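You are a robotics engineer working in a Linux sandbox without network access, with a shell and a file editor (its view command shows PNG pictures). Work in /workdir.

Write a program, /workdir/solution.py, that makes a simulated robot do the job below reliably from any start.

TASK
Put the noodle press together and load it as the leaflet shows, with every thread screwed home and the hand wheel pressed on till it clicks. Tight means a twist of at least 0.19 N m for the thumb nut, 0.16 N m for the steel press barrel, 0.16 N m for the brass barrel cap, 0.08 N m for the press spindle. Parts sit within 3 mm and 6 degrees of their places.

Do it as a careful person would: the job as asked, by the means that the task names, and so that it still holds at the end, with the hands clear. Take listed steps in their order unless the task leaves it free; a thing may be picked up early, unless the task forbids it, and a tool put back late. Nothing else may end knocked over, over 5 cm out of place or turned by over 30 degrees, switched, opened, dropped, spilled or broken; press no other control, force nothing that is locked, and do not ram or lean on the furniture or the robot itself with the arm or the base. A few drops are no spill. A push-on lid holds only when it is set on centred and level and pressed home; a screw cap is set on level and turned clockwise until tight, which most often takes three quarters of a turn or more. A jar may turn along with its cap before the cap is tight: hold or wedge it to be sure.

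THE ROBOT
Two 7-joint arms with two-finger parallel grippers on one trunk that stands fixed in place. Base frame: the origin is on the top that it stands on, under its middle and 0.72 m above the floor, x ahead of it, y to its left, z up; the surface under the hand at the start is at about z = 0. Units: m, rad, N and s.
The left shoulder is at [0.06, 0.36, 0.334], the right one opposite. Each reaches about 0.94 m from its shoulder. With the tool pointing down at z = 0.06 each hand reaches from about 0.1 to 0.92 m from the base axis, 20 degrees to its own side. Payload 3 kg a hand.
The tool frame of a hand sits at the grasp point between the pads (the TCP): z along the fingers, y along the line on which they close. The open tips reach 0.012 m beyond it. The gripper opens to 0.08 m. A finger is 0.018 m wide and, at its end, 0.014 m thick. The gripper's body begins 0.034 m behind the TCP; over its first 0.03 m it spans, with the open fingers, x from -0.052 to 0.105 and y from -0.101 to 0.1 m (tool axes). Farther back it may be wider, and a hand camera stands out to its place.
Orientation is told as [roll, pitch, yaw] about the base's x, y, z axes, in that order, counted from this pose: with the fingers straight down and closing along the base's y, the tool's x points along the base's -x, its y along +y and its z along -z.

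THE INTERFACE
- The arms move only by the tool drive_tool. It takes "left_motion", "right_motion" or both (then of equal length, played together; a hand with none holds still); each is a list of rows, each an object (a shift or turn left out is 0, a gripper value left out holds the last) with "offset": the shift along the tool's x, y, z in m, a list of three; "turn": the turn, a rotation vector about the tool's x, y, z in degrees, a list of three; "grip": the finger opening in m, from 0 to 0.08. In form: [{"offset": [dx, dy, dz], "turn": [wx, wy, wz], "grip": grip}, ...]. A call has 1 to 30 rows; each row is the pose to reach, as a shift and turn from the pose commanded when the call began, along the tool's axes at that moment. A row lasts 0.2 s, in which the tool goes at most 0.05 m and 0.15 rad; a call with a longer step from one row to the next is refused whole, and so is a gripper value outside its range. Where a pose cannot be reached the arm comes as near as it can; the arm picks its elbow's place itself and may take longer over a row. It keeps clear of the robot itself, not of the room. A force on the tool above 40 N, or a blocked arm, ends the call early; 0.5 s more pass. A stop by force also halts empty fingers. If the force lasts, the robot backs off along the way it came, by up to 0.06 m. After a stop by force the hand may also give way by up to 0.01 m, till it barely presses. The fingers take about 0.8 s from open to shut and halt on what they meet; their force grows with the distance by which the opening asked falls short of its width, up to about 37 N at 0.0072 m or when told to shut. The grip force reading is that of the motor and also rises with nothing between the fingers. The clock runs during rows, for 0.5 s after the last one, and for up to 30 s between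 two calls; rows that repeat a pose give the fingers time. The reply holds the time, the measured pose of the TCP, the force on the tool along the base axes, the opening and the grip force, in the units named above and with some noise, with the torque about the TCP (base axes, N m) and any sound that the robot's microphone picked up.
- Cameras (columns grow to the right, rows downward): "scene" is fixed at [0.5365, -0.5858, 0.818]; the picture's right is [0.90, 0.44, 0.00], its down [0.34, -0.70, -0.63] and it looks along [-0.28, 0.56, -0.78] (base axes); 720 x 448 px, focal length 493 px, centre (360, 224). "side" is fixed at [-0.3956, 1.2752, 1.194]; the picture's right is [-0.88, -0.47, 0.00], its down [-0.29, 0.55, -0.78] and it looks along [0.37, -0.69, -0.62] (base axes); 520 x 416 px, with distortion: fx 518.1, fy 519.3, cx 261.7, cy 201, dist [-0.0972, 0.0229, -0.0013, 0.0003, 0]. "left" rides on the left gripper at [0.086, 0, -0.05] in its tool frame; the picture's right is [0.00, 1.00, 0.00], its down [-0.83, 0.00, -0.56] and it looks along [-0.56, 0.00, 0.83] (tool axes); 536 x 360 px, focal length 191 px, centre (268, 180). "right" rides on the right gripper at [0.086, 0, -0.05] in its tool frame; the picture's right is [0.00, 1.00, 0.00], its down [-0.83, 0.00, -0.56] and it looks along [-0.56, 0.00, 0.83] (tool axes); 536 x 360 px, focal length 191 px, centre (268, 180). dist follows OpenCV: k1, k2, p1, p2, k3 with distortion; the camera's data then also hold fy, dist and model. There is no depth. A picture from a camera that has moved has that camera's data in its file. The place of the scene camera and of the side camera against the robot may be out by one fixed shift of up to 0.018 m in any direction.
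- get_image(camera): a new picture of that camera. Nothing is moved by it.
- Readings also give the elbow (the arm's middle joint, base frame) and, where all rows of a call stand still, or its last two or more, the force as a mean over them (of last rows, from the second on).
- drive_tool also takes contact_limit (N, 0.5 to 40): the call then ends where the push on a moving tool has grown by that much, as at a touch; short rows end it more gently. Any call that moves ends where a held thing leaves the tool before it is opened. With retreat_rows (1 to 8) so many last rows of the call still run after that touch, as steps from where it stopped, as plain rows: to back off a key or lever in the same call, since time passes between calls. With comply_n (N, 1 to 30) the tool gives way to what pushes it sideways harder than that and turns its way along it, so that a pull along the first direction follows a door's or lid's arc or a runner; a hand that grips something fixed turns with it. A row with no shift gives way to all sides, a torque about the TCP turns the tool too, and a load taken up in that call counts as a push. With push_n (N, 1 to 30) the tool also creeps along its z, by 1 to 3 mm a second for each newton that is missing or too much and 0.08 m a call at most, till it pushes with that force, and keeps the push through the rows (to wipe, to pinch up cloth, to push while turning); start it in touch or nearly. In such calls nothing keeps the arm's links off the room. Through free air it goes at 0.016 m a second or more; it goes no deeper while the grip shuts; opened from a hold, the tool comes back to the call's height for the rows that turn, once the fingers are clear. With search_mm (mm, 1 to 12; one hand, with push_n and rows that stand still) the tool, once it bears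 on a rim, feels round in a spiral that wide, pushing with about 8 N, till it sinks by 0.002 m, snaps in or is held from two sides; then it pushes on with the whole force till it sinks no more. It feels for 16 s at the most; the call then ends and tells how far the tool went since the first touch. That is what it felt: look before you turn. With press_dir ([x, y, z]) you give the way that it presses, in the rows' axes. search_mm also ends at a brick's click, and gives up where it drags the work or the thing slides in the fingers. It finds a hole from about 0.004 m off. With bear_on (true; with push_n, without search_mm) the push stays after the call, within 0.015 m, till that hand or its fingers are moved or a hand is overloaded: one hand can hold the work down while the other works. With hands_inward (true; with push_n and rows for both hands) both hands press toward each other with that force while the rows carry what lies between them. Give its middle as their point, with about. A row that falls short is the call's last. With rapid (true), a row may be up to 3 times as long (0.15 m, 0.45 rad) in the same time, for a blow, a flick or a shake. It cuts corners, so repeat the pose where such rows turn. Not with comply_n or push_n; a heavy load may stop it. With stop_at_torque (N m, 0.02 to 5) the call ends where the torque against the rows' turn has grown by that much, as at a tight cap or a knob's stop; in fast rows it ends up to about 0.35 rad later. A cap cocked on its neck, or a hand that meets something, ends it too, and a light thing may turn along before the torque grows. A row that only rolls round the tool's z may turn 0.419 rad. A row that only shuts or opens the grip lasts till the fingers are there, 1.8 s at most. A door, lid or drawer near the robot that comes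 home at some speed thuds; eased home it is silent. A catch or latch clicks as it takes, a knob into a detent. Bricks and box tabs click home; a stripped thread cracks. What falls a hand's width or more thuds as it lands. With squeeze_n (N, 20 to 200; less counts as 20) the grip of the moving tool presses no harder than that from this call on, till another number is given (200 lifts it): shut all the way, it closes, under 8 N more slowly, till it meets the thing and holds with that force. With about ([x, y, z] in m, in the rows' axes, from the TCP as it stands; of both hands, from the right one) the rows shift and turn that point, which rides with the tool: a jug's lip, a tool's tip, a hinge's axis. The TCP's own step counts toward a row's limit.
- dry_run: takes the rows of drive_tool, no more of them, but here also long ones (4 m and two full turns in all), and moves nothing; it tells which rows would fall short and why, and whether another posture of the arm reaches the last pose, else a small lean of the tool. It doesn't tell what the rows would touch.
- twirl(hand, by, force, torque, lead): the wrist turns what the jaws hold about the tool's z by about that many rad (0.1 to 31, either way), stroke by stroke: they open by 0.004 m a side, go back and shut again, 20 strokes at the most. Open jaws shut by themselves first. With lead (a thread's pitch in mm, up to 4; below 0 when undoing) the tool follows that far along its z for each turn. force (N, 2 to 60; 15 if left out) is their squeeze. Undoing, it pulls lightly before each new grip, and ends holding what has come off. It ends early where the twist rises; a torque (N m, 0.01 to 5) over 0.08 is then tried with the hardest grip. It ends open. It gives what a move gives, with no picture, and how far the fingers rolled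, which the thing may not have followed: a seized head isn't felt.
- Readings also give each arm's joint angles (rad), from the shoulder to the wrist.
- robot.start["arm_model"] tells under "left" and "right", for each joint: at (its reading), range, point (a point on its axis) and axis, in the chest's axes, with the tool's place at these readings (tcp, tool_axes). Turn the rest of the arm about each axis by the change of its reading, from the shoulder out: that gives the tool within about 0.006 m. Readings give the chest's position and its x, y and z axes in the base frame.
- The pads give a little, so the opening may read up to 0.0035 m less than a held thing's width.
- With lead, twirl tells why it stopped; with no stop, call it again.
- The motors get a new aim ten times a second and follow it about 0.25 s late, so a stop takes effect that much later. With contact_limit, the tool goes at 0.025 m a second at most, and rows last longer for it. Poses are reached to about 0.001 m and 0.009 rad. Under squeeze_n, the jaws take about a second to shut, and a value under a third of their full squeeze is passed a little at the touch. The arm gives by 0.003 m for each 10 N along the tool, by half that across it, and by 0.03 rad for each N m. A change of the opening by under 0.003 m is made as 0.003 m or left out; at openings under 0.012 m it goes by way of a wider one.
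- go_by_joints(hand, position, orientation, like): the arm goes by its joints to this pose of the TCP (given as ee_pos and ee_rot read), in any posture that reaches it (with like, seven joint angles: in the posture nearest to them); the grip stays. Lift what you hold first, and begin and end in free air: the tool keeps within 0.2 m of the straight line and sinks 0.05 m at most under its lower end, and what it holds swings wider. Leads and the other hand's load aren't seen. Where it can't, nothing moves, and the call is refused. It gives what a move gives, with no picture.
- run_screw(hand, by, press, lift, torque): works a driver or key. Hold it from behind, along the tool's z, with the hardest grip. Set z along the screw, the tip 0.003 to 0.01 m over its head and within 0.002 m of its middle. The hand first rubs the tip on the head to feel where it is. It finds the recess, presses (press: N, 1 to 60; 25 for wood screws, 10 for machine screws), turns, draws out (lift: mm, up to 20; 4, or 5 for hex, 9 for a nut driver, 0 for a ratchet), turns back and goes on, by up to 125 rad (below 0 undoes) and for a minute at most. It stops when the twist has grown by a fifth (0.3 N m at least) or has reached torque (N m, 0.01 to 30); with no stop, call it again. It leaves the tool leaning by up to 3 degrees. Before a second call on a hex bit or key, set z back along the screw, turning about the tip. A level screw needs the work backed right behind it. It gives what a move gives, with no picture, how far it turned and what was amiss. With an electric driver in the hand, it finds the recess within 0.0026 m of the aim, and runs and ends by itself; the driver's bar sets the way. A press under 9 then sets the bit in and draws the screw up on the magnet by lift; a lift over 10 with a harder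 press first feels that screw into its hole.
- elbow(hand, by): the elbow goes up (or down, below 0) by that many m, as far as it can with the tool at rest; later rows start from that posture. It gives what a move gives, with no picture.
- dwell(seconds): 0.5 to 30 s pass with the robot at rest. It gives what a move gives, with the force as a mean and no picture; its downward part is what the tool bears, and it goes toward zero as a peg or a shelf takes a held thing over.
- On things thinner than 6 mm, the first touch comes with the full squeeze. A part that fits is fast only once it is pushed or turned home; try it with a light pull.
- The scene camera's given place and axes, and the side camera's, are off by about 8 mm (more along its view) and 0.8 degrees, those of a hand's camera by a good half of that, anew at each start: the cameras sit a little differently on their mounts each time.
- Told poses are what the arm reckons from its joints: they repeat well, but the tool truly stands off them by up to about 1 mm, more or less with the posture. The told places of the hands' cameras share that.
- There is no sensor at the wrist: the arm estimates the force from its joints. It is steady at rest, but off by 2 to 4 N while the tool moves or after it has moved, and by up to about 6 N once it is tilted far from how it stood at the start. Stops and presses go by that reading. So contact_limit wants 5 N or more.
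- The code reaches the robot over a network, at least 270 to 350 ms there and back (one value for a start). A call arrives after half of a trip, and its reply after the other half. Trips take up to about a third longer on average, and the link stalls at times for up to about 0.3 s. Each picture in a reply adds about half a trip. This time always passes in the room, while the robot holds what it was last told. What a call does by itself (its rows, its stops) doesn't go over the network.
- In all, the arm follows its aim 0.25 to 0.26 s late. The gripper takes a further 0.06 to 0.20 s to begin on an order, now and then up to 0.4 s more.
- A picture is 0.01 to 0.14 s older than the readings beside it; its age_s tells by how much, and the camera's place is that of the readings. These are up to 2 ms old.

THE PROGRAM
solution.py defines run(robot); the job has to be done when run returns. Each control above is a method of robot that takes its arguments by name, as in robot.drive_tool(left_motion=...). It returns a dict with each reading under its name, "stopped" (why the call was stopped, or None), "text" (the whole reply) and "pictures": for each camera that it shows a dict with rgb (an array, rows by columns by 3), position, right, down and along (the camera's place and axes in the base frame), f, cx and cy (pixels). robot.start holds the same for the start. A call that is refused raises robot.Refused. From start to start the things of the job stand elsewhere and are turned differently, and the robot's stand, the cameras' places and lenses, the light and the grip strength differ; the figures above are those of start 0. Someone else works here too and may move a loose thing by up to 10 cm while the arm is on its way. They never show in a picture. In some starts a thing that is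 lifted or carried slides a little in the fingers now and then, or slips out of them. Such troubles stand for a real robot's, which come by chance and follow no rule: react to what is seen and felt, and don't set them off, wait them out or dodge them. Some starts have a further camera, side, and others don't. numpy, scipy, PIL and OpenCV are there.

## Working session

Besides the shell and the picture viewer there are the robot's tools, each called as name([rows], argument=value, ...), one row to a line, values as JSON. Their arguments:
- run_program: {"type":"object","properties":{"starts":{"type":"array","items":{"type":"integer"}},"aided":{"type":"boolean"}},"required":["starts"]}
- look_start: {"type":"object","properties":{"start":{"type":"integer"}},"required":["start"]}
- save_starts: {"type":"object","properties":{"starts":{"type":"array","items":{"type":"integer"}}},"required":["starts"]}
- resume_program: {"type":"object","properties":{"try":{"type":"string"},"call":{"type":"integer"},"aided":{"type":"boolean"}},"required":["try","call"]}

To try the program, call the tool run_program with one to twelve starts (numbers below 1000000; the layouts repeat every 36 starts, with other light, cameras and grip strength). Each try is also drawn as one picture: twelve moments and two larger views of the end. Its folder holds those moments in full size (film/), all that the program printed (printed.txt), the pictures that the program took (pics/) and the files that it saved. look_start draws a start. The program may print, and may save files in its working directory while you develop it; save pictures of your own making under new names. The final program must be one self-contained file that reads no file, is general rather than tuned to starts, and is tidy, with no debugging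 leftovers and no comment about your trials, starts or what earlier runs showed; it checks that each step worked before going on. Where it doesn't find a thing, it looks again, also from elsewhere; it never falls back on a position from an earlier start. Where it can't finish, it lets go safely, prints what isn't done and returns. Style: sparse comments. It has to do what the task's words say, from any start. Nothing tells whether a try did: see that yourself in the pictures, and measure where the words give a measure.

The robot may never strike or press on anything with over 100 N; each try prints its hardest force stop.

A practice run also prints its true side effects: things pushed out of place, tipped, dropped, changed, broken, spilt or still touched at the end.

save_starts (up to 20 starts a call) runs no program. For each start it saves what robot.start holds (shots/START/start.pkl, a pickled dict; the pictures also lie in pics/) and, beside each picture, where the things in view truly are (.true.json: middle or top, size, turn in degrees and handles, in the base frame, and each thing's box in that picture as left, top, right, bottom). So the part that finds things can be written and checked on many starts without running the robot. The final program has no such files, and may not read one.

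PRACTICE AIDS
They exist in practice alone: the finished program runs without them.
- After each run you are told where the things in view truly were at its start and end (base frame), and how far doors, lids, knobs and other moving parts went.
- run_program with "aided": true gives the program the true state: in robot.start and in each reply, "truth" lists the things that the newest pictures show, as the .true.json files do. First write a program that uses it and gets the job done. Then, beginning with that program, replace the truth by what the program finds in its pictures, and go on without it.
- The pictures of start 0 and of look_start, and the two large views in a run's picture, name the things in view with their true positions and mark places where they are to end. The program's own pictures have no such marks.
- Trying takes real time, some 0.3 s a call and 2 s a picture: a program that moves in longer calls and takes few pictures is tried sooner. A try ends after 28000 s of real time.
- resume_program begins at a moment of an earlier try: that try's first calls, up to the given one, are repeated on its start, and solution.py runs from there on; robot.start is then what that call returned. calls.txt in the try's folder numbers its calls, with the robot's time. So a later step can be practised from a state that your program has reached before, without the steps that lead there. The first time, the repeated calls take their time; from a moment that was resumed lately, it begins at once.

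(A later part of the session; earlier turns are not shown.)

```bash
cd /workdir && cat dev/kin.py dev/motion.py
```

```text
import cv2
import numpy as np
from scipy.spatial.transform import Rotation

UP = np.array([0.0, 0.0, 1.0])
DOWN = np.diag([-1.0, 1.0, -1.0])
MIRROR = np.diag([1.0, -1.0, 1.0])
UPPER, FORE, CRANK, WRIST, HAND = 0.316, 0.384, 0.0825, 0.088, 0.207
POLE = np.array([[-0.015, 0.0, 0.06], [-0.17, 0.0, 0.86]])
REST, REST_HIGH = np.array([-0.25, 0, 2.36, 0, 1.03]), np.array([-0.25, 0, 2.0, 0, 1.39])


def turn(axis, angle):
    """Rotation matrices about x (0), y (1) or z (2) for an array of angles."""
    angle = np.asarray(angle, float)
    out = np.zeros(angle.shape + (3, 3))
    i, j = (axis + 1) % 3, (axis + 2) % 3
    out[..., axis, axis] = 1
    out[..., i, i] = out[..., j, j] = np.cos(angle)
    out[..., j, i] = np.sin(angle)
    out[..., i, j] = -np.sin(angle)
    return out


class Chain:
    def __init__(self, side, start):
        model = start['arm_model'][side]
        self.flip = MIRROR if side == 'left' else np.eye(3)
        self.shoulder = np.array(start['chest position']) + model['point'][0]
        self.low, self.high = np.array(model['range']).T

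    def frames(self, q):
        q = np.atleast_2d(q)
        upper = turn(2, q[:, 0]) @ turn(1, q[:, 1]) @ turn(2, q[:, 2])
        elbow = upper @ [CRANK, 0, UPPER]
        fore = upper @ turn(1, q[:, 3])
        wrist = elbow + fore @ [-CRANK, 0, FORE]
        roll = fore @ turn(2, q[:, 4])
        head = roll @ turn(1, q[:, 5])
        tool = head @ turn(2, q[:, 6])
        tcp = wrist + head @ [-WRIST, 0, HAND]
        return upper, elbow, fore, wrist, roll, head, tool, tcp

    def solve(self, p, R, q7=None):
        """All postures within the joint ranges that give this pose, for a sweep of the last joint."""
        p, R = self.flip @ (p - self.shoulder), self.flip @ R @ self.flip
        q7 = np.arange(self.low[6], self.high[6], 0.03) if q7 is None else np.atleast_1d(q7)
        head = R @ turn(2, -q7)
        wrist = p - head @ [-WRIST, 0, HAND]
        a, b = np.hypot(UPPER, CRANK), np.hypot(FORE, CRANK)
        bend = ((wrist ** 2).sum(1) - a * a - b * b) / (2 * a * b)
        q4 = np.arctan2(CRANK, UPPER) + np.arctan2(CRANK, FORE) + np.arccos(np.clip(bend, -1, 1))
        v = turn(1, -q4) @ [CRANK, 0, UPPER] + [-CRANK, 0, FORE]
        seen = np.einsum('nji,nj->ni', head, wrist)
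        sine = -seen[:, 1] / v[:, 0]
        ok = (abs(bend) < 1) & (abs(sine) < 1)
        head, q4, q7, v, seen, sine = (x[ok] for x in (head, q4, q7, v, seen, sine))
        out = []
        for q5 in (np.arcsin(sine), wrap(np.pi - np.arcsin(sine))):
            q6 = wrap(np.arctan2(v[:, 0] * np.cos(q5), v[:, 2]) - np.arctan2(seen[:, 0], seen[:, 2]) - 1.3) + 1.3
            u = head @ turn(1, -q6) @ turn(2, -q5) @ turn(1, -q4)
            for s in (1, -1):
                q1 = np.arctan2(s * u[:, 1, 2], s * u[:, 0, 2])
                q3 = np.arctan2(s * u[:, 2, 1], -s * u[:, 2, 0])
                out.append(np.stack([q1, s * np.arccos(np.clip(u[:, 2, 2], -1, 1)), q3, q4, q5, q6, q7], 1))
        out = np.concatenate(out)
        return out[((out > self.low) & (out < self.high)).all(1)]


def wrap(angle):
    return (angle + np.pi) % (2 * np.pi) - np.pi


def down(yaw):
    return turn(2, yaw) @ DOWN


def unit(v):
    return np.asarray(v, float) / np.linalg.norm(v)


def lean(direction, angle):
    """The rotation that tips the vertical toward a level direction."""
    return Rotation.from_rotvec(angle * unit(np.cross(UP, direction))).as_matrix()


def angle_between(A, B):
    return Rotation.from_matrix(A.T @ B).magnitude()


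def prism(centre, half, top, yaw=0.0):
    """An upright block, or with one half width an eight-sided post, as planes (normal, distance)."""
    half = np.atleast_1d(half)
    a = yaw + np.arange(8) * np.pi / 4
    normals = np.stack([np.cos(a), np.sin(a), 0 * a], 1)
    reach = half[0] if len(half) == 1 else abs(np.cos(a - yaw)) * half[0] + abs(np.sin(a - yaw)) * half[1]
    return np.vstack([np.c_[normals, normals[:, :2] @ centre[:2] + reach], [0, 0, 1, top]])


def clearance(blocks, centres, radii):
    """The least gap between convex blocks and each set of balls."""
    gap = np.full(centres.shape[:-2], 1.0)
    for planes in blocks:
        distance = (centres @ planes[:, :3].T - planes[:, 3]).max(-1) - radii
        gap = np.minimum(gap, distance.min(-1))
    return gap


def hand_balls(opening):
    balls = [(x, y, -0.048, 0.014) for x in (-0.008, 0.008) for y in np.linspace(-0.088, 0.088, 11)]
    balls += [(0, y, -0.072, 0.032) for y in np.linspace(-0.072, 0.072, 7)]
    balls += [(0, y, -0.125, 0.045) for y in (-0.045, 0, 0.045)]
    balls += [(0.088, 0, -0.054, 0.024), (0.06, 0, -0.064, 0.014)]
    for s in (-1, 1):
        balls += [(x, s * (opening / 2 + y), z, r) for x in (-0.004, 0.004)
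                  for y, z, r in ((0.007, 0.006, 0.007), (0.008, -0.005, 0.008), (0.014, -0.022, 0.012))]
    return np.array(balls)


def segment_gap(points, a, b):
    ab = (b - a)[:, None]
    t = np.clip(((points - a[:, None]) * ab).sum(-1) / (ab ** 2).sum(-1), 0, 1)
    return np.linalg.norm(points - a[:, None] - t[..., None] * ab, axis=-1)


class Arm(Chain):
    def __init__(self, bot, side):
        super().__init__(side, bot.robot.start)
        self.bot, self.side = bot, side
        self.load = np.zeros((0, 4))
        self.resync()

    def reading(self, name):
        return np.array(self.bot.last[f'{self.side}_{name}'])

    p = property(lambda self: self.reading('ee_pos'))
    R = property(lambda self: Rotation.from_euler('xyz', self.reading('ee_rot')).as_matrix() @ DOWN)
    q = property(lambda self: self.reading('joint angles'))
    force = property(lambda self: self.reading('wrist_force'))
    opening = property(lambda self: float(self.reading('opening')))

    def resync(self):
        self.aim, self.attitude = self.p, self.R

    def poses(self, Q):
        tool, tcp = self.frames(Q)[6:]
        return tcp @ self.flip + self.shoulder, self.flip @ tool @ self.flip

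    def link_balls(self, Q):
        _, elbow, fore, wrist, roll, head, _, _ = self.frames(Q)
        bend = elbow - CRANK * fore[:, :, 0]
        crown = wrist - WRIST * head[:, :, 0]
        centres = [elbow * 0.5, elbow, bend + (wrist - bend) * 0.25, bend + (wrist - bend) * 0.5,
                   bend + (wrist - bend) * 0.75, wrist, wrist + 0.07 * self.flip[1, 1] * roll[:, :, 1],
                   crown - 0.035 * head[:, :, 2], crown + 0.03 * head[:, :, 2]]
        radii = np.array([0.07, 0.085, 0.065, 0.06, 0.06, 0.06, 0.055, 0.05, 0.05])
        return np.stack(centres, 1) @ self.flip + self.shoulder, radii

    def body_balls(self, Q):
        centres, radii = self.link_balls(Q)
        p, R = self.poses(Q)
        hand = np.array([(0, y, -0.07, 0.036) for y in (-0.07, 0, 0.07)] + [(0.088, 0, -0.054, 0.024), (0, 0, -0.01, 0.03)])
        return np.concatenate([centres, p[:, None] + hand[:, :3] @ R.swapaxes(1, 2)], 1), np.r_[radii, hand[:, 3]]

    def robot_gap(self, Q, other=True):
        """The least gap between this arm and the robot's own body."""
        Q = np.atleast_2d(Q)
        centres, radii = self.body_balls(Q)
        rows = np.ones((len(Q), 1))
        gap = (segment_gap(centres, rows * POLE[0], rows * POLE[1]) - radii - 0.025).min(1)
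        far, far_radii = centres[:, 5:], radii[5:]
        across = turn(2, Q[:, 0])[:, :, 1] @ self.flip * 0.07
        top = rows * self.shoulder
        for a, b, r in ((top * [1, 1, 0], top, 0.06), (top - across, top + across, 0.058), (top, centres[:, 0], 0.058)):
            gap = np.minimum(gap, (segment_gap(far, a, b) - far_radii - r).min(1))
        if other:
            twin = self.bot.twin(self)
            theirs, their_radii = twin.body_balls(twin.q)
            apart = np.linalg.norm(centres[:, :, None] - theirs[0], axis=-1) - radii[:, None] - their_radii
            gap = np.minimum(gap, apart.min((1, 2)) - 0.01)
        return gap

    def hand_gap(self, p, R, blocks, opening, load=None):
        balls = hand_balls(opening) if load is None else np.vstack([hand_balls(opening), load])
        return clearance(blocks, p[..., None, :] + balls[:, :3] @ R.swapaxes(-1, -2), balls[:, 3])

    def strain(self, Q, blocks, other=False):
        """A cost for each posture: low in the middle of the joints' ranges and away from everything."""
        margin = np.minimum(Q - self.low, self.high - Q)
        own, room = self.robot_gap(Q, other), clearance(blocks, *self.link_balls(Q))
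        cost = (np.clip(1 - margin / [0.3, 0.3, 0.3, 0.2, 0.3, 0.3, 0.5], 0, 1) ** 2).sum(1) * 2
        cost += 0.4 * abs(Q[:, 2]) + 0.4 * abs(Q[:, 4]) + 0.3 * np.clip(abs(Q[:, 0]) - 1.8, 0, 9)
        cost += 4 * np.clip(1 - own / 0.05, 0, 9) ** 2 + 4 * np.clip(1 - room / 0.04, 0, 9) ** 2
        return np.where((own > 0.005) & (room > 0.005) & (margin.min(1) > 0.02), cost, np.inf)

    def postures(self, poses, blocks):
        """Postures for the first pose from which the following ones are reached smoothly, best first."""
        later, later_cost = None, None
        for p, R in reversed(poses):
            Q = self.solve(p, R)
            cost = self.strain(Q, blocks) if len(Q) else np.zeros(0)
            Q, cost = Q[cost < np.inf], cost[cost < np.inf]
            if later is not None and len(Q):
                step = np.linalg.norm(Q[:, None, :6] - later[:, :6], axis=-1)
                step += 9 * (abs(Q[:, None, 6] - later[:, 6]) > 2)
                cost = (np.maximum(cost[:, None], later_cost) + 0.5 * step + np.where(step > 1.0, np.inf, 0)).min(1)
                Q, cost = Q[cost < np.inf], cost[cost < np.inf]
            if not len(Q):
                return Q, cost
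            later, later_cost = Q, cost
        order = np.argsort(cost)
        return Q[order], cost[order]

    def rows(self, p, R, speed, spin=0.65):
        shift = self.attitude.T @ (p - self.aim)
        twist = Rotation.from_matrix(self.attitude.T @ R).as_rotvec()
        count = int(max(np.linalg.norm(shift) / speed, np.linalg.norm(twist) / spin) / 0.2) + 1
        return shift, twist, count

    def line(self, p=None, R=None, speed=0.2, grip=None, rest=0, **options):
        """Goes straight to a pose; tells whether it got there."""
        p = self.aim if p is None else np.array(p, float)
        R = self.attitude if R is None else R
        while True:
            shift, twist, count = self.rows(p, R, speed)
            parts = np.arange(1, min(count, 30 - rest) + 1) / count
            rows = [{'offset': list(shift * f), 'turn': list(np.degrees(twist) * f)} for f in parts]
            rows += rows[-1:] * rest
            if grip is not None:
                rows = [dict(row, grip=float(grip)) for row in rows]
            reply = self.bot.call('drive_tool', **{self.side + '_motion': rows}, **options)
            self.aim = self.aim + self.attitude @ shift * parts[-1]
            self.attitude = self.attitude @ Rotation.from_rotvec(twist * parts[-1]).as_matrix()
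            if reply['stopped'] or np.linalg.norm(self.p - self.aim) > 0.008 or angle_between(self.R, self.attitude) > 0.06:
                self.resync()
                return False
            if parts[-1] == 1:
                return True

    def grip(self, opening, **options):
        self.bot.call('drive_tool', **{self.side + '_motion': [{'grip': float(opening)}]}, **options)

    def jump(self, q):
        p, R = (x[0] for x in self.poses(q))
        try:
            self.bot.call('go_by_joints', hand=self.side, position=list(p), like=list(q),
                          orientation=list(Rotation.from_matrix(R @ DOWN).as_euler('xyz')))
        except self.bot.robot.Refused:
            return False
        self.aim, self.attitude = p, R
        if np.linalg.norm(self.p - p) > 0.006:
            self.resync()
            return False
        return True

    def sweep_gap(self, q0, q1, blocks):
        """The least gap to the room and to the robot while the joints go evenly from q0 to q1."""
        Q = np.linspace(q0, q1, int(abs(q1 - q0).max() / 0.05) + 4)
        hand = self.hand_gap(*self.poses(Q), blocks, self.opening, self.load)
        return min(hand.min(), clearance(blocks, *self.link_balls(Q)).min(), self.robot_gap(Q).min() + 0.012)

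    def lifted(self, q, heights):
        """The postures that follow from q as the tool rises; None where it cannot."""
        p, R = (x[0] for x in self.poses(q))
        out = []
        for height in heights:
            if height > 0 and q is not None:
                Q = self.solve(p + height * UP, R)
                cost = np.linalg.norm(Q - q, axis=1) + 0.1 * self.strain(Q, []) if len(Q) else np.array([np.inf])
                q = Q[cost.argmin()] if cost.min() < np.inf and abs(Q[cost.argmin()] - q).max() < 0.8 else None
            out.append(q)
        return out

    def routes(self, goal, blocks):
        """Ways to a posture: rise, swing by the joints (by way of a rest posture if need be), sink."""
        heights = (0, 0.03, 0.06, 0.1, 0.14, 0.19, 0.25)
        starts, ends = self.lifted(self.q, heights), self.lifted(goal, heights)
        pairs = sorted((h0 + h1 + 0.5 * max(h0, h1), i, j) for i, h0 in enumerate(heights) for j, h1 in enumerate(heights)
                       if starts[i] is not None and ends[j] is not None)
        for _, i, j in pairs:
            if self.sweep_gap(starts[i], ends[j], blocks) > 0.018:
                yield heights[i], [ends[j]], heights[j]
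                break
        for pitch in (REST, REST_HIGH):
            for swing in ((starts[0][0] + goal[0]) / 2, 0.0, 0.6, -0.6):
                via = np.r_[swing, pitch, (starts[0][6] + goal[6]) / 2]
                up = next((i for i, q in enumerate(starts) if q is not None and self.sweep_gap(q, via, blocks) > 0.018), None)
                end = next((j for j, q in enumerate(ends) if q is not None and self.sweep_gap(via, q, blocks) > 0.018), None)
                if up is not None and end is not None:
                    yield heights[up], [via, ends[end]], heights[end]
                    break

    def travel(self, goal, blocks):
        p, R = (x[0] for x in self.poses(goal))
        for _ in range(2):
            for rise, stops, sink in self.routes(goal, blocks):
                if rise and not self.line(self.aim + rise * UP):
                    break
                if all(self.jump(q) for q in stops):
                    return not sink or self.line(p, R)
                if rise or len(stops) > 1:
                    break
        return False
```

```bash
cd /workdir && cat dev/vision.py dev/shapes.py
```

```text
class Lathe:
    """A turned solid from its outline of (radius, height) in mm; a single pair is only a drawn circle."""

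    def __init__(self, *outline, at=(0, 0), smooth=()):
        self.outline, self.at = np.array(outline, float) / 1000, np.r_[at, 0] / 1000
        radius, height = self.outline.T
        self.low = self.at + [-radius.max(), -radius.max(), height.min()]
        self.high = self.at + [radius.max(), radius.max(), height.max()]
        self.section = np.zeros((int(np.ptp(height) / 2e-4) + 3, int(radius.max() / 2e-4) + 3), np.uint8)
        cv2.fillPoly(self.section, [np.round((self.outline - [0, height.min()]) / 2e-4 + [0, 1]).astype(np.int32)], 1)
        self.section = cv2.erode(self.section, np.ones((3, 3), np.uint8)) > 0
        points, tangents = [], []
        for i, (r, z) in enumerate(self.outline):
            if r > 0 and i not in smooth:
                a = np.linspace(0, 2 * np.pi, 4 * int(3 + r / 0.0019), endpoint=False)
                points.append(np.c_[r * np.cos(a), r * np.sin(a), 0 * a + z] + self.at)
                tangents.append(np.c_[-np.sin(a), np.cos(a), 0 * a])
        self.creases = np.vstack(points), np.vstack(tangents)

    def inside(self, points):
        row = np.round((points[..., 2] - self.low[2]) / 2e-4 + 1).astype(int)
        column = np.round(np.hypot(points[..., 0] - self.at[0], points[..., 1] - self.at[1]) / 2e-4).astype(int)
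        return self.section[row.clip(0, len(self.section) - 1), column.clip(0, self.section.shape[1] - 1)]

    def edges(self, eye):
        out, eye = [self.creases], eye - self.at
        for (r0, z0), (r1, z1) in zip(self.outline, self.outline[1:]):
            if z1 - z0 > 0.0025 and r0 > 0:
                cosine = (r0 + (r1 - r0) / (z1 - z0) * (eye[2] - z0)) / max(np.hypot(eye[0], eye[1]), 1e-6)
                for a in np.arctan2(eye[1], eye[0]) + np.arccos(cosine) * np.array([-1, 1]) if abs(cosine) < 1 else ():
                    out.append(stroke(self.at + [r0 * np.cos(a), r0 * np.sin(a), z0],
                                      self.at + [r1 * np.cos(a), r1 * np.sin(a), z1]))
        return [np.vstack(x) for x in zip(*out)]


class Block:
    """A box in mm from its half widths and heights, with a square hole of some half width from above."""

    def __init__(self, half, bottom, top, at=(0, 0), hole=0.0):
        self.at, self.hole = np.r_[at, 0] / 1000, hole / 1000
        self.low = self.at + np.r_[-half[0], -half[1], bottom] / 1000
        self.high = self.at + np.r_[half[0], half[1], top] / 1000
        lines = []
        for size in [half] + [(hole, hole)] * bool(hole):
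            corners = np.array([[1, 1, 0], [-1, 1, 0], [-1, -1, 0], [1, -1, 0]]) * np.r_[size, 0] / 1000 + self.at
            for a, b in zip(corners, np.roll(corners, 1, 0)):
                lines.append(stroke(a + self.high[2] * UP, b + self.high[2] * UP))
                if size is half:
                    lines.append(stroke(a + self.low[2] * UP, b + self.low[2] * UP))
                    lines.append(stroke(a + self.low[2] * UP, a + self.high[2] * UP))
        self.creases = [np.vstack(x) for x in zip(*lines)]

    def inside(self, points):
        within = ((points > self.low + 2e-4) & (points < self.high - 2e-4)).all(-1)
        return within & (abs(points - self.at)[..., :2].max(-1) > self.hole + 2e-4) if self.hole else within

    def edges(self, eye):
        return self.creases


def stroke(a, b):
    count = int(np.linalg.norm(b - a) / 0.00243) + 1
    return a + (b - a) * (np.arange(count)[:, None] + 0.5) / count, np.tile(unit(b - a), (count, 1))


class Thing:
    """A shape at a pose; `free` holds the shifts and turns that a fit may give it, each as large as is likely."""

    def __init__(self, name, p, R=np.eye(3), shape=None):
        self.name, self.shape = name, shape or SHAPES[name]
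        self.p, self.R = np.array(p, float), np.array(R, float)
        self.free = ON_TABLE if name in ANGULAR else ON_TABLE[:2]

    yaw = property(lambda self: np.arctan2(self.R[1, 0], self.R[0, 0]))
    axis = property(lambda self: self.R[:, 2])

    def at(self, local):
        return self.p + np.asarray(local, float) @ self.R.T

    def moved(self, twist):
        self.p = self.p + twist[:3]
        self.R = Rotation.from_rotvec(twist[3:]).as_matrix() @ self.R

    def hides(self, points, eye):
        points, eye = (points - self.p) @ self.R, (eye - self.p) @ self.R
        length = np.linalg.norm(eye - points, axis=1)
        rays = (eye - points) / length[:, None] + 1e-12
        hidden = np.zeros(len(points), bool)
        for solid in self.shape:
            a, b = (solid.low - points) / rays, (solid.high - points) / rays
            enter, leave = np.minimum(a, b).max(1).clip(3e-4), np.minimum(np.maximum(a, b).min(1), length)
            hit = np.flatnonzero((leave > enter) & ~hidden)
            steps = np.linspace(enter[hit], leave[hit], 40, axis=1)
            hidden[hit] = solid.inside(points[hit, None] + steps[..., None] * rays[hit, None]).any(1)
        return hidden

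    def outline(self, view, others=()):
        """Points on the edges that a view can see, with the edges' normals in the picture."""
        edges = [solid.edges((view.eye - self.p) @ self.R) for solid in self.shape]
        points, tangents = (np.vstack(x) for x in zip(*edges))
        points, tangents = self.at(points), tangents @ self.R.T
        keep = view.shows(points)
        points, tangents = points[keep], tangents[keep]
        for thing in (self, *view.fingers, *others):
            keep = ~thing.hides(points, view.eye)
            points, tangents = points[keep], tangents[keep]
        along = view.project(points + 1e-4 * tangents) - view.project(points)
        length = np.linalg.norm(along, axis=1)
        keep = length > 0.3e-4 * view.f / np.linalg.norm(points - view.eye, axis=1)
        return points[keep], (along[:, ::-1] * [-1, 1])[keep] / length[keep, None]


class Lens:
    """How a camera truly sits against its told place: a shift and a turn along the picture's axes, and a zoom."""

    def __init__(self):
        self.error = np.zeros(7)


class View:
    def __init__(self, picture, lens, mount=None, opening=0.08):
        self.rgb, self.lens = picture['rgb'].astype(np.float32), lens
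        self.told_f, self.centre = picture['f'], np.array([picture['cx'], picture['cy']]) - 0.5
        self.told = np.array(picture['position'])
        self.told_axes = Rotation.from_matrix(np.stack([picture[k] for k in ('right', 'down', 'along')], 1)).as_matrix()
        self.fingers = ()
        if mount is not None:
            self.R = self.told_axes @ mount[1].T
            self.p = self.told - self.R @ mount[0]
            self.fingers = (Thing('fingers', self.p, self.R, finger_shape(opening * 1000)),)
        self.soft = cv2.GaussianBlur(np.sqrt(self.rgb + 12), (0, 0), 0.7)
        gx, gy = (cv2.Sobel(self.soft, cv2.CV_32F, *order, scale=1 / 8) for order in ((1, 0), (0, 1)))
        power = (gx * gx + gy * gy).sum(2)
        self.noise = max(float(np.sqrt(np.percentile(power, 30))), 0.015)
        scale = cv2.dilate(power, np.ones((3, 3), np.uint8)) + (3 * self.noise + 0.03) ** 2
        grain = np.dstack([(gx * gx - gy * gy).sum(2) / scale, 2 * (gx * gy).sum(2) / scale])
        self.grain = cv2.GaussianBlur(grain, (0, 0), 0.5)

    eye = property(lambda self: self.told + self.told_axes @ self.lens.error[:3])
    axes = property(lambda self: self.told_axes @ Rotation.from_rotvec(self.lens.error[3:6]).as_matrix())
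    f = property(lambda self: self.told_f * (1 + self.lens.error[6]))

    def project(self, points):
        local = (points - self.eye) @ self.axes
        return self.centre + self.f * local[..., :2] / local[..., 2:].clip(1e-3)

    def shows(self, points, border=4):
        pixels = self.project(points)
        return ((pixels > border) & (pixels < np.array(self.rgb.shape[1::-1]) - 1 - border)).all(-1)

    def on_plane(self, pixels, height):
        rays = np.concatenate([(pixels - self.centre) / self.f, np.ones_like(pixels[..., :1])], -1) @ self.axes.T
        return self.eye + rays * (height - self.eye[2]) / rays[..., 2:].clip(None, -1e-3)

    def pixel_size(self, point):
        return (point - self.eye) @ self.axes[:, 2] / self.f

    def lens_levers(self, points, lever):
        zoom = (lever @ self.axes[:, 2]) * ((points - self.eye) @ self.axes[:, 2])
        return -np.c_[lever @ self.told_axes, np.cross(points - self.eye, lever) @ self.axes, zoom]

    def offsets(self, points, normals, reach):
        """How far along each normal the picture's nearest clear edge lies, and how clear it is."""
        steps = np.arange(-reach - 1.5, reach + 1.6, 0.5)
        pixels = self.project(points)[:, None] + steps[:, None] * normals[:, None]
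        aside = (normals[:, ::-1] * [1, -1])[:, None]
        profile = sum(sample(self.soft, pixels + k * aside) for k in (-0.8, 0, 0.8)) / 3
        slope = np.linalg.norm(profile[:, 2:] - profile[:, :-2], axis=2)
        before, here, after, steps = slope[:, :-2], slope[:, 1:-1], slope[:, 2:], steps[2:-2]
        clear = here ** 2 / (here ** 2 + (3 * self.noise + 0.05) ** 2)
        worth = ((here >= before) & (here > after)) * clear * here ** 0.3 * np.exp(-0.7 * (steps / reach) ** 2)
        rows, best = np.arange(len(points)), worth.argmax(1)
        a, b, c = before[rows, best], here[rows, best], after[rows, best]
        offset = steps[best] + 0.25 * ((a - c) / np.minimum(a - 2 * b + c, -1e-6)).clip(-1, 1)
        return offset, clear[rows, best] * (worth[rows, best] > 0)


def sample(image, pixels):
    pixels = np.asarray(pixels, np.float32)
    flat = pixels.reshape(len(pixels), -1, 2)
    values = cv2.remap(image, flat, None, cv2.INTER_LINEAR, borderMode=cv2.BORDER_REPLICATE)
    return values.reshape(pixels.shape[:-1] + image.shape[2:])


def finger_shape(opening):
    return [Block((11, half), low, high, at=(0, s * (opening / 2 + middle))) for s in (-1, 1)
            for half, middle, low, high in ((8, 7, -10, 13.5), (10, 14, -24, -10), (14, 15, -45, -24))]


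def pulls(thing, view, others, reach):
    """For each edge point: its pull in pixels, its weight, and how the picture moves along the normal with it."""
    points, normals = thing.outline(view, others)
    if len(points) < 8:
        return None
    offset, weight = view.offsets(points, normals, reach)
    local = (points - view.eye) @ view.axes
    lever = np.c_[normals, -(normals * local[:, :2]).sum(1) / local[:, 2]] * view.f / local[:, 2:]
    return points, offset, weight, lever @ view.axes.T


def adjust(things, views, others=(), reaches=(3, 2, 1.5, 1.5), lenses=()):
    """Draws the things' edges onto those of the pictures, moving the things and the given lenses."""
    sizes = [len(thing.free) for thing in things] + [7] * len(lenses)
    slots = [slice(end - size, end) for size, end in zip(sizes, np.cumsum(sizes))]
    total = np.zeros(sum(sizes))
    for slot, lens in zip(slots[len(things):], lenses):
        total[slot] = lens.error / LENS_SPREAD
    for reach in reaches:
        rows, wanted, weights = [], [], []
        for view in views:
            for thing, slot in zip(things, slots):
                found = pulls(thing, view, [x for x in others if x is not thing], reach)
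                if found is None:
                    continue
                points, offset, weight, lever = found
                row = np.zeros((len(points), len(total)))
                row[:, slot] = np.c_[lever, np.cross(points - thing.p, lever)] @ thing.free.T
                if view.lens in lenses:
                    row[:, slots[len(things) + lenses.index(view.lens)]] = view.lens_levers(points, lever) * LENS_SPREAD
                rows.append(row), wanted.append(offset), weights.append(weight)
        if not rows:
            return
        rows, wanted, weights = np.vstack(rows), np.concatenate(wanted), np.concatenate(weights)
        step = np.zeros(len(total))
        for _ in range(6):
            weighted = rows.T * weights / (1 + ((rows @ step - wanted) / (0.3 * reach)) ** 2)
            step = np.linalg.solve(weighted @ rows + np.eye(len(total)), weighted @ wanted - total)
        total += step
        for thing, slot in zip(things, slots):
            thing.moved(step[slot] @ thing.free)
        for slot, lens in zip(slots[len(things):], lenses):
            lens.error = total[slot] * LENS_SPREAD


def agreement(thing, views, others=(), shifts=np.zeros((1, 3)), most=400):
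    """How well the pictures' edges run along the thing's, for each of some shifts of it: about 0 to 0.8."""
    total, count = np.zeros(len(shifts)), 0
    for view in views:
        points, normals = thing.outline(view, others)
        if len(points) < 8:
            continue
        keep = np.linspace(0, len(points) - 1, min(most, len(points))).astype(int)
        points, (nx, ny) = points[keep], normals[keep].T
        grain = sample(view.grain, view.project(points[:, None] + shifts))
        weight = len(normals) / view.pixel_size(thing.p)
        total += weight * np.einsum('nsk,nk->s', grain, np.c_[nx * nx - ny * ny, 2 * nx * ny]) / len(points)
        count += weight
    return total / max(count, 1e-9)


def grid(first, second, radius, step):
    a = np.arange(-int(radius / step), int(radius / step) + 1) * step
    u, v = (x.ravel() for x in np.meshgrid(a, a))
    keep = np.hypot(u, v) <= radius
    return u[keep, None] * first + v[keep, None] * second


def search(thing, views, radius, turns=(0.0,), others=()):
    """Slides and turns a thing over the table to where it fits best; gives the agreement there."""
    step = max(1.2 * min(view.pixel_size(thing.p) for view in views), radius / 25)
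    shifts = grid(*np.eye(3)[:2], radius, step)
    R, best = thing.R, (-1.0, 0, thing.R)
    for angle in turns:
        thing.R = turn(2, angle) @ R
        score = agreement(thing, views, others, shifts, 120)
        if score.max() > best[0]:
            best = score.max(), shifts[score.argmax()], thing.R
    thing.p, thing.R = thing.p + best[1], best[2]
    adjust([thing], views, others)
    return agreement(thing, views, others)[0]


ON_TABLE = np.array([[0.01, 0, 0, 0, 0, 0], [0, 0.01, 0, 0, 0, 0], [0, 0, 0, 0, 0, 0.2]])
LENS_SPREAD = np.array([0.005, 0.005, 0.008, 0.01, 0.01, 0.01, 0.01])
ANGULAR = ('base', 'bridge', 'rack', 'leg', 'spindle', 'leaflet')
SPAN = 0.068
SHAPES = {
    'base': [Block((83, 50.5), 0, 10), Lathe((34.3, 10), (38.2, 10), (38.2, 13.2), (34.3, 13.2)),
             *(Block((11.3, 11.3), 10, 30, at=(x, 0), hole=7.3) for x in (-68, 68))],
    'rack': [Block((75, 24), 0, 5), *(Block((13.8, 13.8), 5, 22, at=(x, 0), hole=9.1) for x in (-50, 0, 50))],
    'dish': [Lathe((0, 0), (33, 0), (44, 16), (44, 22), (41, 22), (41, 16.3), (30.6, 4.3), (0, 4.3))],
    'leg': [Block((7, 7), 0, 63), Lathe((0, 63), (4, 63), (4, 85.5), (0, 85.5))],
    'bridge': [Lathe((18, 0), (32, 0), (32, 9), (25.5, 9), (25.5, 19.5), (22.7, 19.5), (22.7, 9), (18, 9)),
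               *(Block((27, 13), 0, 9, at=(x, 0)) for x in (-56, 56)), *(Lathe((4.4, 9), at=(x, 0)) for x in (-68, 68))],
    'nut': [Lathe((3.8, 2.5), (13, 2.5), (13, 15), (3.8, 15), smooth=(0,))],
    'die': [Lathe((0, 0), (22, 0), (22, 7.5), (0, 7.5))],
    'ring': [Lathe((18.6, 0), (22, 0), (22, 7.5), (18.6, 7.5))],
    'barrel': [Lathe((18.5, 0), (29, 0), (29, 17.3), (22.6, 17.3), (22.6, 64), (19.9, 64), (18.5, 62.2), smooth=(0,))],
    'dough': [Lathe((0, 0), (16.9, 0), (16.9, 32.5), (0, 32.5))],
    'piston': [Lathe((0, 0), (18, 0), (18, 11.2), (7.9, 11.2), (7.9, 21.8), (0, 21.8))],
    'cap': [Lathe((6.3, 0), (27, 0), (27, 15.6), (11.9, 15.6), (11.9, 26), (7.1, 26), (6.3, 24.4), smooth=(0,))],
    'spindle': [Lathe((0, 0), (5.7, 0), (5.7, 36.3), (12.1, 36.3), (12.1, 47.8), (3.6, 47.8), (3.6, 59), (0, 59))],
    'wheel': [Lathe((0, 0), (26.3, 0), (26.3, 14.5), (8.2, 17), (0, 17))],
}
```

```bash
cd /workdir && cat dev/x3.py dev/x3run.py tmp/dv.py tmp/mont.py
```

```text
import pickle, time, os
np.set_printoptions(precision=1,suppress=True,linewidth=170)
def extra(r):
    return [l for l in r['text'].split('\n') if not l.startswith(('left_','right_','t:','chest','left joints','right joints'))]
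def cloud(t):
    return t.at(np.vstack([s.creases[0] for s in t.shape]))
def blocks_of(t):
    out=[]
    for s in t.shape:
        P=t.at(s.creases[0]); a=t.yaw+np.arange(8)*np.pi/4; n=np.stack([np.cos(a),np.sin(a),0*a],1)
        out.append(np.vstack([np.c_[n,(P@n.T).max(0)],[0,0,1,P[:,2].max()]]))
    return out
GRIP={'dish':(.0275,.003),'leg':(.057,.014),'bridge':(.0145,.064),'nut':(.0145,.026),'die':(.0145,.044),'ring':(.0145,.044),'barrel':(.052,.045),'dough':(.031,.034),'piston':(.0245,.016),'cap':(.0145,.054),'wheel':(.0145,.053)}
class Bot:
    def __init__(s,robot,state=None):
        s.robot=robot; s.last=robot.start; s.arms={h:Arm(s,h) for h in('left','right')}; s.shots=[]; s.n=0
        s.lens={h:Lens() for h in s.arms}
        s.lens['right'].error=np.array([8.51,.09,.33,10.94,6.39,-8.09,-4.5])/1000; s.lens['left'].error=np.array([.52,3.12,8.63,-.37,-.58,3.92,-4.7])/1000
        st=pickle.load(open('/workdir/shots/0/start.pkl','rb')); s.mount={}
        for h in s.arms:
            pic=st['pictures'][h]; R=Rotation.from_euler('xyz',st[h+'_ee_rot']).as_matrix()@DOWN
            s.mount[h]=R.T@(pic['position']-st[h+'_ee_pos']), R.T@Rotation.from_matrix(np.stack([pic[k] for k in('right','down','along')],1)).as_matrix()
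        T=lambda n,x,y,z=0,yaw=0: Thing(n,[x,y,z],turn(2,np.radians(yaw)))
        s.th={'base':T('base',.316,.0503,0,90),'rack':T('rack',.416,.185,0,-91),'leg':T('leg',.417,.235,.005,-91),'leg2':T('leg',.416,.185,.005,-91),'dish':T('dish',.257,.207),'bridge':T('bridge',.131,.044,0,65),'die':T('die',.132,.192),'ring':T('ring',.177,-.137),'dough':T('dough',.09,-.206),'piston':T('piston',.411,-.071),'nut':T('nut',.377,.338),'nut2':T('nut',.353,.281),'barrel':T('barrel',.35,-.34),'cap':T('cap',.285,-.158),'wheel':T('wheel',.41,-.235),'spindle':Thing('spindle',[.250,.3315,.0052],turn(2,np.radians(168))@turn(1,np.radians(80)))}
        lf=prism(np.array([0.63,0.027]),(0.13,0.22),0.245)
        s.room=[np.vstack([lf,[-0.74,0,0.67,-0.74*0.495]]),prism(np.array([0.63,0.75]),(0.14,0.3),0.245),prism(np.array([0.357,0.5]),(0.03,0.1),0.09),prism(np.array([-0.03,0]),(0.082,0.03),0.1),prism(np.array([-0.01,0]),0.045,0.055),np.array([[-1,0,0,-0.73]])]
        s.active=None; s.placed=[]
        if state:
            d=pickle.load(open(state,'rb'))
            for k,(p,R) in d['th'].items(): s.th[k].p,s.th[k].R=p,R
            s.active=s.arms.get(d['active']); s.placed=d['placed']; s.n=d['n']
    def save(s,tag):
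        pickle.dump(dict(th={k:(t.p,t.R) for k,t in s.th.items()},active=s.active and s.active.side,placed=s.placed,n=s.n),open(f'state_{tag}.pkl','wb')); print('== saved',tag,'call',s.n,'t',s.last['t'])
        pickle.dump(s.shots,open('shots.pkl','wb'))
    def twin(s,a): return s.arms['left' if a.side=='right' else 'right']
    def call(s,name,**k):
        try: r=getattr(s.robot,name)(**k)
        except s.robot.Refused as e:
            s.n+=1; print('   refused',name,np.array(k.get('position',0))*1000,np.round(k.get('like',0),2).tolist(),e); raise
        s.n+=1; s.last=r
        if extra(r) or r['stopped']: print('   ',name,r['stopped'],extra(r))
        return r
    def look(s,a,tag):
        pic=s.robot.get_image(camera=a.side)['pictures'][a.side]; s.n+=1
        s.shots.append(dict(tag=tag,cam=a.side,pic=pic,last={k:v for k,v in s.last.items() if k!='pictures'}))
        return View(pic,s.lens[a.side],s.mount[a.side],a.opening)
    def blocks(s,skip=()):
        return s.room+[b for k,t in s.th.items() if k not in skip for b in blocks_of(t)]
    def use(s,a):
        o=s.twin(a)
        if s.active is not a:
            sg=1 if o.side=='left' else -1
            Q,c=o.postures([(np.array([0.25,0.68*sg,0.35]),down(0.6*sg))],s.blocks()); print('park',o.travel(Q[0],s.blocks()+[FLOOR]))
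        s.active=a
    def rank(s,a,options,blocks,opening):
        out=[]
        for poses,extra in options:
            gap=min(a.hand_gap(p,R,blocks,opening) for p,R in poses)
            if gap<0.002: continue
            Q,c=a.postures(poses,blocks)
            if len(Q):
                c=c+0.25*abs(Q-a.q).max(1)*(a is s.active); out.append((c.min()+extra+3*max(0,1-gap/0.02)**2,poses,Q[c.argmin()]))
        return sorted(out,key=lambda x:x[0])
    def grasp(s,t,yaw):
        h,w=GRIP[t.name]; R=down(yaw); p=t.p+h*UP
        if t.name=='dish': p=p+R[:,1]*0.0425*s.rim
        return p,R
    def pick(s,key,a,opening=None,**close):
        t=s.th[key]; s.use(a); h,w=GRIP[t.name]; op=opening or min(0.08,w+0.02); s.rim=1
        yaws={'leg':t.yaw+np.arange(4)*np.pi/2,'bridge':t.yaw+np.arange(2)*np.pi}.get(t.name,np.arange(24)*np.pi/12)
        opts=[([(p+0.05*UP,R),(p,R)],0) for p,R in(s.grasp(t,y) for y in yaws)]
        for cost,poses,q in s.rank(a,opts,s.blocks([key]),op)[:6]:
            if a.travel(q,s.blocks()+[FLOOR]): break
        else: raise RuntimeError('no way to '+key)
        a.line(grip=op,rest=3); v=s.look(a,'pre '+key); p0=t.p.copy(); R=poses[0][1]; yaw0=t.yaw
        sc=search(t,[v],0.004,others=[x for x in s.th.values() if x is not t and np.linalg.norm(x.p-t.p)<0.1])
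        R=turn(2,t.yaw-yaw0)@R; p=poses[1][0]+t.p-p0
        print('pick',key,a.side,'cost %.1f score %.2f'%(cost,sc),t.p*1000,'yaw %.0f'%np.degrees(np.arctan2(-R[1,0],-R[0,0])))
        a.line(p+0.02*UP,R); a.line(p,R,contact_limit=10,rest=1)
        a.grip(**(close or dict(opening=0.0,squeeze_n=200)))
        print('   gripped %.1f force'%(a.opening*1000),a.reading('gripper_force'),a.force,(a.p-p)*1000)
        a.hp,a.hR=a.R.T@(t.p-a.p),a.R.T@t.R; a.hp[1]=a.hp[1] if t.name=='dish' else 0
        c=(cloud(t)-a.p)@a.R; a.load=np.c_[c[::max(1,len(c)//40)],np.full(len(c[::max(1,len(c)//40)]),0.001)]
        a.line(a.aim+(0.045 if t.name=='leg' else 0.035)*UP,speed=0.1)
    def hover(s,key,a,goal,turns,above,others=(),refs=('base',)):
        t=s.th[key]; opts=[]
        for y in turns:
            R=down(y); p=goal-R@a.hp; opts.append(([(p+above*UP,R),(p,R)],0))
        for cost,poses,q in s.rank(a,opts,s.blocks([key,'base']+s.placed),a.opening+0.01)[:6]:
            if a.travel(q,s.blocks([key])+[FLOOR]): break
        else: raise RuntimeError('no way with '+key)
        a.line(rest=2); v=s.look(a,'hold '+key)
        t.p,t.R=v.p+v.R@a.hp,v.R@a.hR; x,y,z=v.R.T; O=np.zeros(3)
        t.free=np.array([np.r_[x*.002,O],np.r_[y*.0005,O],np.r_[z*.0003,O],np.r_[O,y*.005]]+[np.r_[O,z*.02]]*(t.name=='bridge'))
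        oc=[s.th[k] for k in s.placed]; adjust([t],[v],oc)
        hp,hR=v.R.T@(t.p-v.p),v.R.T@t.R
        print('   held: score %.2f'%agreement(t,[v],oc)[0],'shift',(hp-a.hp)*1000,'turn',Rotation.from_matrix(hR@a.hR.T).as_rotvec(degrees=True),'opening %.1f'%(a.opening*1000),'yaw %.0f'%np.degrees(np.arctan2(-v.R[1,0],-v.R[0,0])))
        a.hp,a.hR=hp,hR
        for k in refs:
            r=s.th[k]; c=Thing(r.name,r.p,r.R); adjust([c],[v],[t]+[x for x in oc if x is not r]); print('   ref',k,'score %.2f'%agreement(c,[v],[t]+[x for x in oc if x is not r])[0],(c.p-r.p)*1000,'%.1f'%np.degrees(c.yaw-r.yaw))
        return poses[0][1]
    def lower(s,a,goal,R,start,limit=7):
        p=goal-R@a.hp; a.line(p+start*UP,R,speed=0.06,rest=2); f0=a.force
        ok=a.line(p-0.002*UP,R,contact_limit=limit,rest=2); s.report(a,goal,'lowered %s'%ok,f0)
    def report(s,a,goal,tag,f0=0):
        print('   ',tag,'part at',(a.p+a.R@a.hp-[*goal[:2],0])*1000,'force',a.force-f0,'torque',np.round(a.reading('torque'),2).tolist(),'open %.1f'%(a.opening*1000),'t',s.last['t'])
    def release(s,key,a,z=None,wider=0.012,rise=0.045,zfree=True):
        t=s.th[key]; t.p,t.R=a.p+a.R@a.hp,a.R@a.hR
        if z is not None: t.p[2]=z
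        a.grip(min(0.08,a.opening+wider)); a.load=np.zeros((0,4)); a.line(a.aim+rise*UP,speed=0.12,rest=2)
        s.check(key,a)
    def check(s,key,a):
        t=s.th[key]; v=s.look(a,'after '+key); oc=[s.th[k] for k in s.placed if k!=key]
        t.R=turn(2,t.yaw); t.free=np.vstack([ON_TABLE*[[.1],[.1],[.1]],[0,0,.005,0,0,0]]); sh=np.arange(-12,6,.5)[:,None]*UP/1000
        t.p=t.p+sh[agreement(t,[v],oc,sh).argmax()]; adjust([t],[v],oc)
        print('   after: score %.2f'%agreement(t,[v],oc)[0],(t.p-s.th['base'].p)*1000,'yaw %.1f'%np.degrees(t.yaw))
        if key not in s.placed: s.placed.append(key)
FLOOR=np.array([[0,0,1,0.0]])
ALL=np.arange(24)*np.pi/12
def run(robot):
    b=Bot(robot); L,Rr=b.arms['left'],b.arms['right']; B=b.th['base']
    b.pick('dish',L); g=B.at([0,0,.010]); R=b.hover('dish',L,g,[y for y in ALL if abs(np.sin(y))>0.6],0.035); b.lower(L,g,R,0.008); b.release('dish',L); b.save('dish')
    for k,x in(('leg2',-SPAN),('leg',SPAN)):
        b.pick(k,L); g=B.at([x,0,.010]); R=b.hover(k,L,g,B.yaw+np.arange(4)*np.pi/2,0.045); b.lower(L,g,R,0.024); b.release(k,L); b.save(k)
    b.pick('bridge',L); g=B.at([0,0,.073]); R=b.hover('bridge',L,g,B.yaw+np.arange(2)*np.pi,0.045,refs=('base','leg','leg2'))
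    t=b.th['bridge']; R=turn(2,wrap(2*(B.yaw-np.arctan2((R@L.hR)[1,0],(R@L.hR)[0,0])))/2)@R
    b.lower(L,g,R,0.027); b.release('bridge',L); b.save('bridge')
    k='nut2'; b.pick(k,L); g=B.at([SPAN,0,.082]); R=b.hover(k,L,g,ALL,0.04,refs=('base','bridge','leg')); b.lower(L,g,R,0.018,5)
    for i in range(3):
        b.call('twirl',hand='left',by=6.3,force=20,torque=0.25,lead=1.25); b.report(L,g,'twirl')
    L.resync(); b.release(k,L); b.save(k)
import sys,pickle,os,glob,json
os.chdir('/workdir')
for f in ('kin','motion','vision','shapes'):
    if os.path.exists(f'dev/{f}.py'): exec(open(f'dev/{f}.py').read())
from PIL import Image
np.set_printoptions(precision=2,suppress=True,linewidth=170)
def mount_of(start,h):
    pic=start['pictures'][h]; R=Rotation.from_euler('xyz',start[h+'_ee_rot']).as_matrix()@DOWN
    return R.T@(pic['position']-start[h+'_ee_pos']), R.T@Rotation.from_matrix(np.stack([pic[k] for k in('right','down','along')],1)).as_matrix()
def load(run,s):
    start=pickle.load(open(f'shots/{s%36}/start.pkl','rb')); S=pickle.load(open(run+'/shots.pkl','rb'))
    lens={h:Lens() for h in('left','right','scene')}
    V=[View(x['pic'],lens[x['cam']],mount_of(start,x['cam']) if x['cam']!='scene' else None,x['last'].get(x['cam']+'_opening',0.08)) for x in S]
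    for v,x in zip(V,S): v.tag=x['tag']; v.cam=x['cam']
    return V,lens
def draw(v,things,zoom=3,size=(160,140),centre=None,others=(),label=''):
    c=v.project(things[0].p+[0,0,0.01]) if centre is None else np.array(centre,float)
    o=np.round(c-np.array(size)/2)
    M=np.array([[zoom,0,(0.5-o[0])*zoom-0.5],[0,zoom,(0.5-o[1])*zoom-0.5]],float)
    im=cv2.warpAffine(v.rgb.astype(np.uint8),M,(int(size[0]*zoom),int(size[1]*zoom)),flags=cv2.INTER_CUBIC)
    for t in things:
        P,n=t.outline(v,[x for x in others if x is not t])
        for u in v.project(P): cv2.circle(im,tuple(np.round((M@np.r_[u,1])*16).astype(int)),14,(255,0,255),-1,cv2.LINE_AA,4)
    cv2.putText(im,label,(3,15),0,0.5,(255,255,0))
    return im
def sheet(ims,cols=3,out='tmp/a.png'):
    ims=list(ims)
    while len(ims)%cols: ims.append(ims[0]*0)
    Image.fromarray(np.vstack([np.hstack(ims[i:i+cols]) for i in range(0,len(ims),cols)])).save(out)
def measure(items,views,lenses=(),reaches=(3,2,2,1.5,1.5,1.2),sig=1.5):
    """items: (thing, builder, dims dict name->value (free ones in list), views)"""
    for reach in reaches:
        sizes=[len(t.free)+len(fr) for t,b,d,fr,vs in items]+[7]*len(lenses)+[3]*len(views)
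        sl=[slice(e-s,e) for s,e in zip(sizes,np.cumsum(sizes))]; N=sum(sizes)
        A=[];B=[];W=[]
        for (t,b,d,fr,vs),s in zip(items,sl):
            t.shape=b(**d)
            for v in vs:
                f=pulls(t,v,getattr(t,'occ',()),reach)
                if f is None: continue
                P,o,w,lev=f; row=np.zeros((len(P),N))
                row[:,s.start:s.start+len(t.free)]=np.c_[lev,np.cross(P-t.p,lev)]@t.free.T
                eye=(v.eye-t.p)@t.R
                allp=lambda sh: t.at(np.vstack([x.edges(eye)[0] for x in sh]))
                P0=allp(t.shape); idx=np.linalg.norm(P[:,None]-P0,axis=2).argmin(1)
                for k,name in enumerate(fr):
                    P1=allp(b(**{**d,name:d[name]+1e-5}))
                    if len(P1)==len(P0): row[:,s.start+len(t.free)+k]=((P1-P0)[idx]*lev).sum(1)/1e-5*sig
                if v.lens in lenses:
                    row[:,sl[len(items)+lenses.index(v.lens)]]=v.lens_levers(P,lev)*LENS_SPREAD
                row[:,sl[len(items)+len(lenses)+views.index(v)]]=-lev*2e-4
                A.append(row);B.append(o);W.append(w)
        A=np.vstack(A);B=np.concatenate(B);W=np.concatenate(W); st=np.zeros(N)
        for _ in range(6):
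            Wt=A.T*W/(1+((A@st-B)/(0.3*reach))**2); st=np.linalg.solve(Wt@A+np.eye(N)*2,Wt@B-2*np.r_[np.zeros(N-3*len(views)),np.concatenate([getattr(v,'slip',np.zeros(3))/2e-4 for v in views])])
        for (t,b,d,fr,vs),s in zip(items,sl):
            t.moved(st[s][:len(t.free)]@t.free)
            for k,name in enumerate(fr): d[name]+=st[s][len(t.free)+k]*sig
            t.shape=b(**d)
        for s,l in zip(sl[len(items):],lenses): l.error=l.error+st[s]*LENS_SPREAD
        for s,v in zip(sl[len(items)+len(lenses):],views): v.told=v.told+st[s]*2e-4; v.slip=getattr(v,'slip',0)+st[s]*2e-4
    print('median residual',np.median(abs(A@st-B)))
    for t,b,d,fr,vs in items: print(t.name,t.p*1000,'yaw %.1f'%np.degrees(t.yaw),{k:round(float(x),1) for k,x in d.items()})
    for l in lenses: print('lens',l.error*1000)
import sys
from PIL import Image, ImageDraw
def mont(files,out,cols=2,scale=1.0,crop=None):
    ims=[Image.open(f).convert('RGB') for f in files]
    if crop: ims=[im.crop(crop) for im in ims]
    w,h=[int(v*scale) for v in ims[0].size]
    W=Image.new('RGB',(w*cols,h*((len(ims)+cols-1)//cols)))
    for k,im in enumerate(ims):
        t=im.resize((w,h),Image.LANCZOS); ImageDraw.Draw(t).text((3,3),files[k].split('/')[-1],fill=(255,255,0))
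        W.paste(t,((k%cols)*w,(k//cols)*h))
    W.save(out)
if __name__=='__main__':
    a=sys.argv
    crop=None if a[4]=='-' else tuple(map(int,a[4].split(',')))
    mont(a[5:],a[1],int(a[2]),float(a[3]),crop)
```

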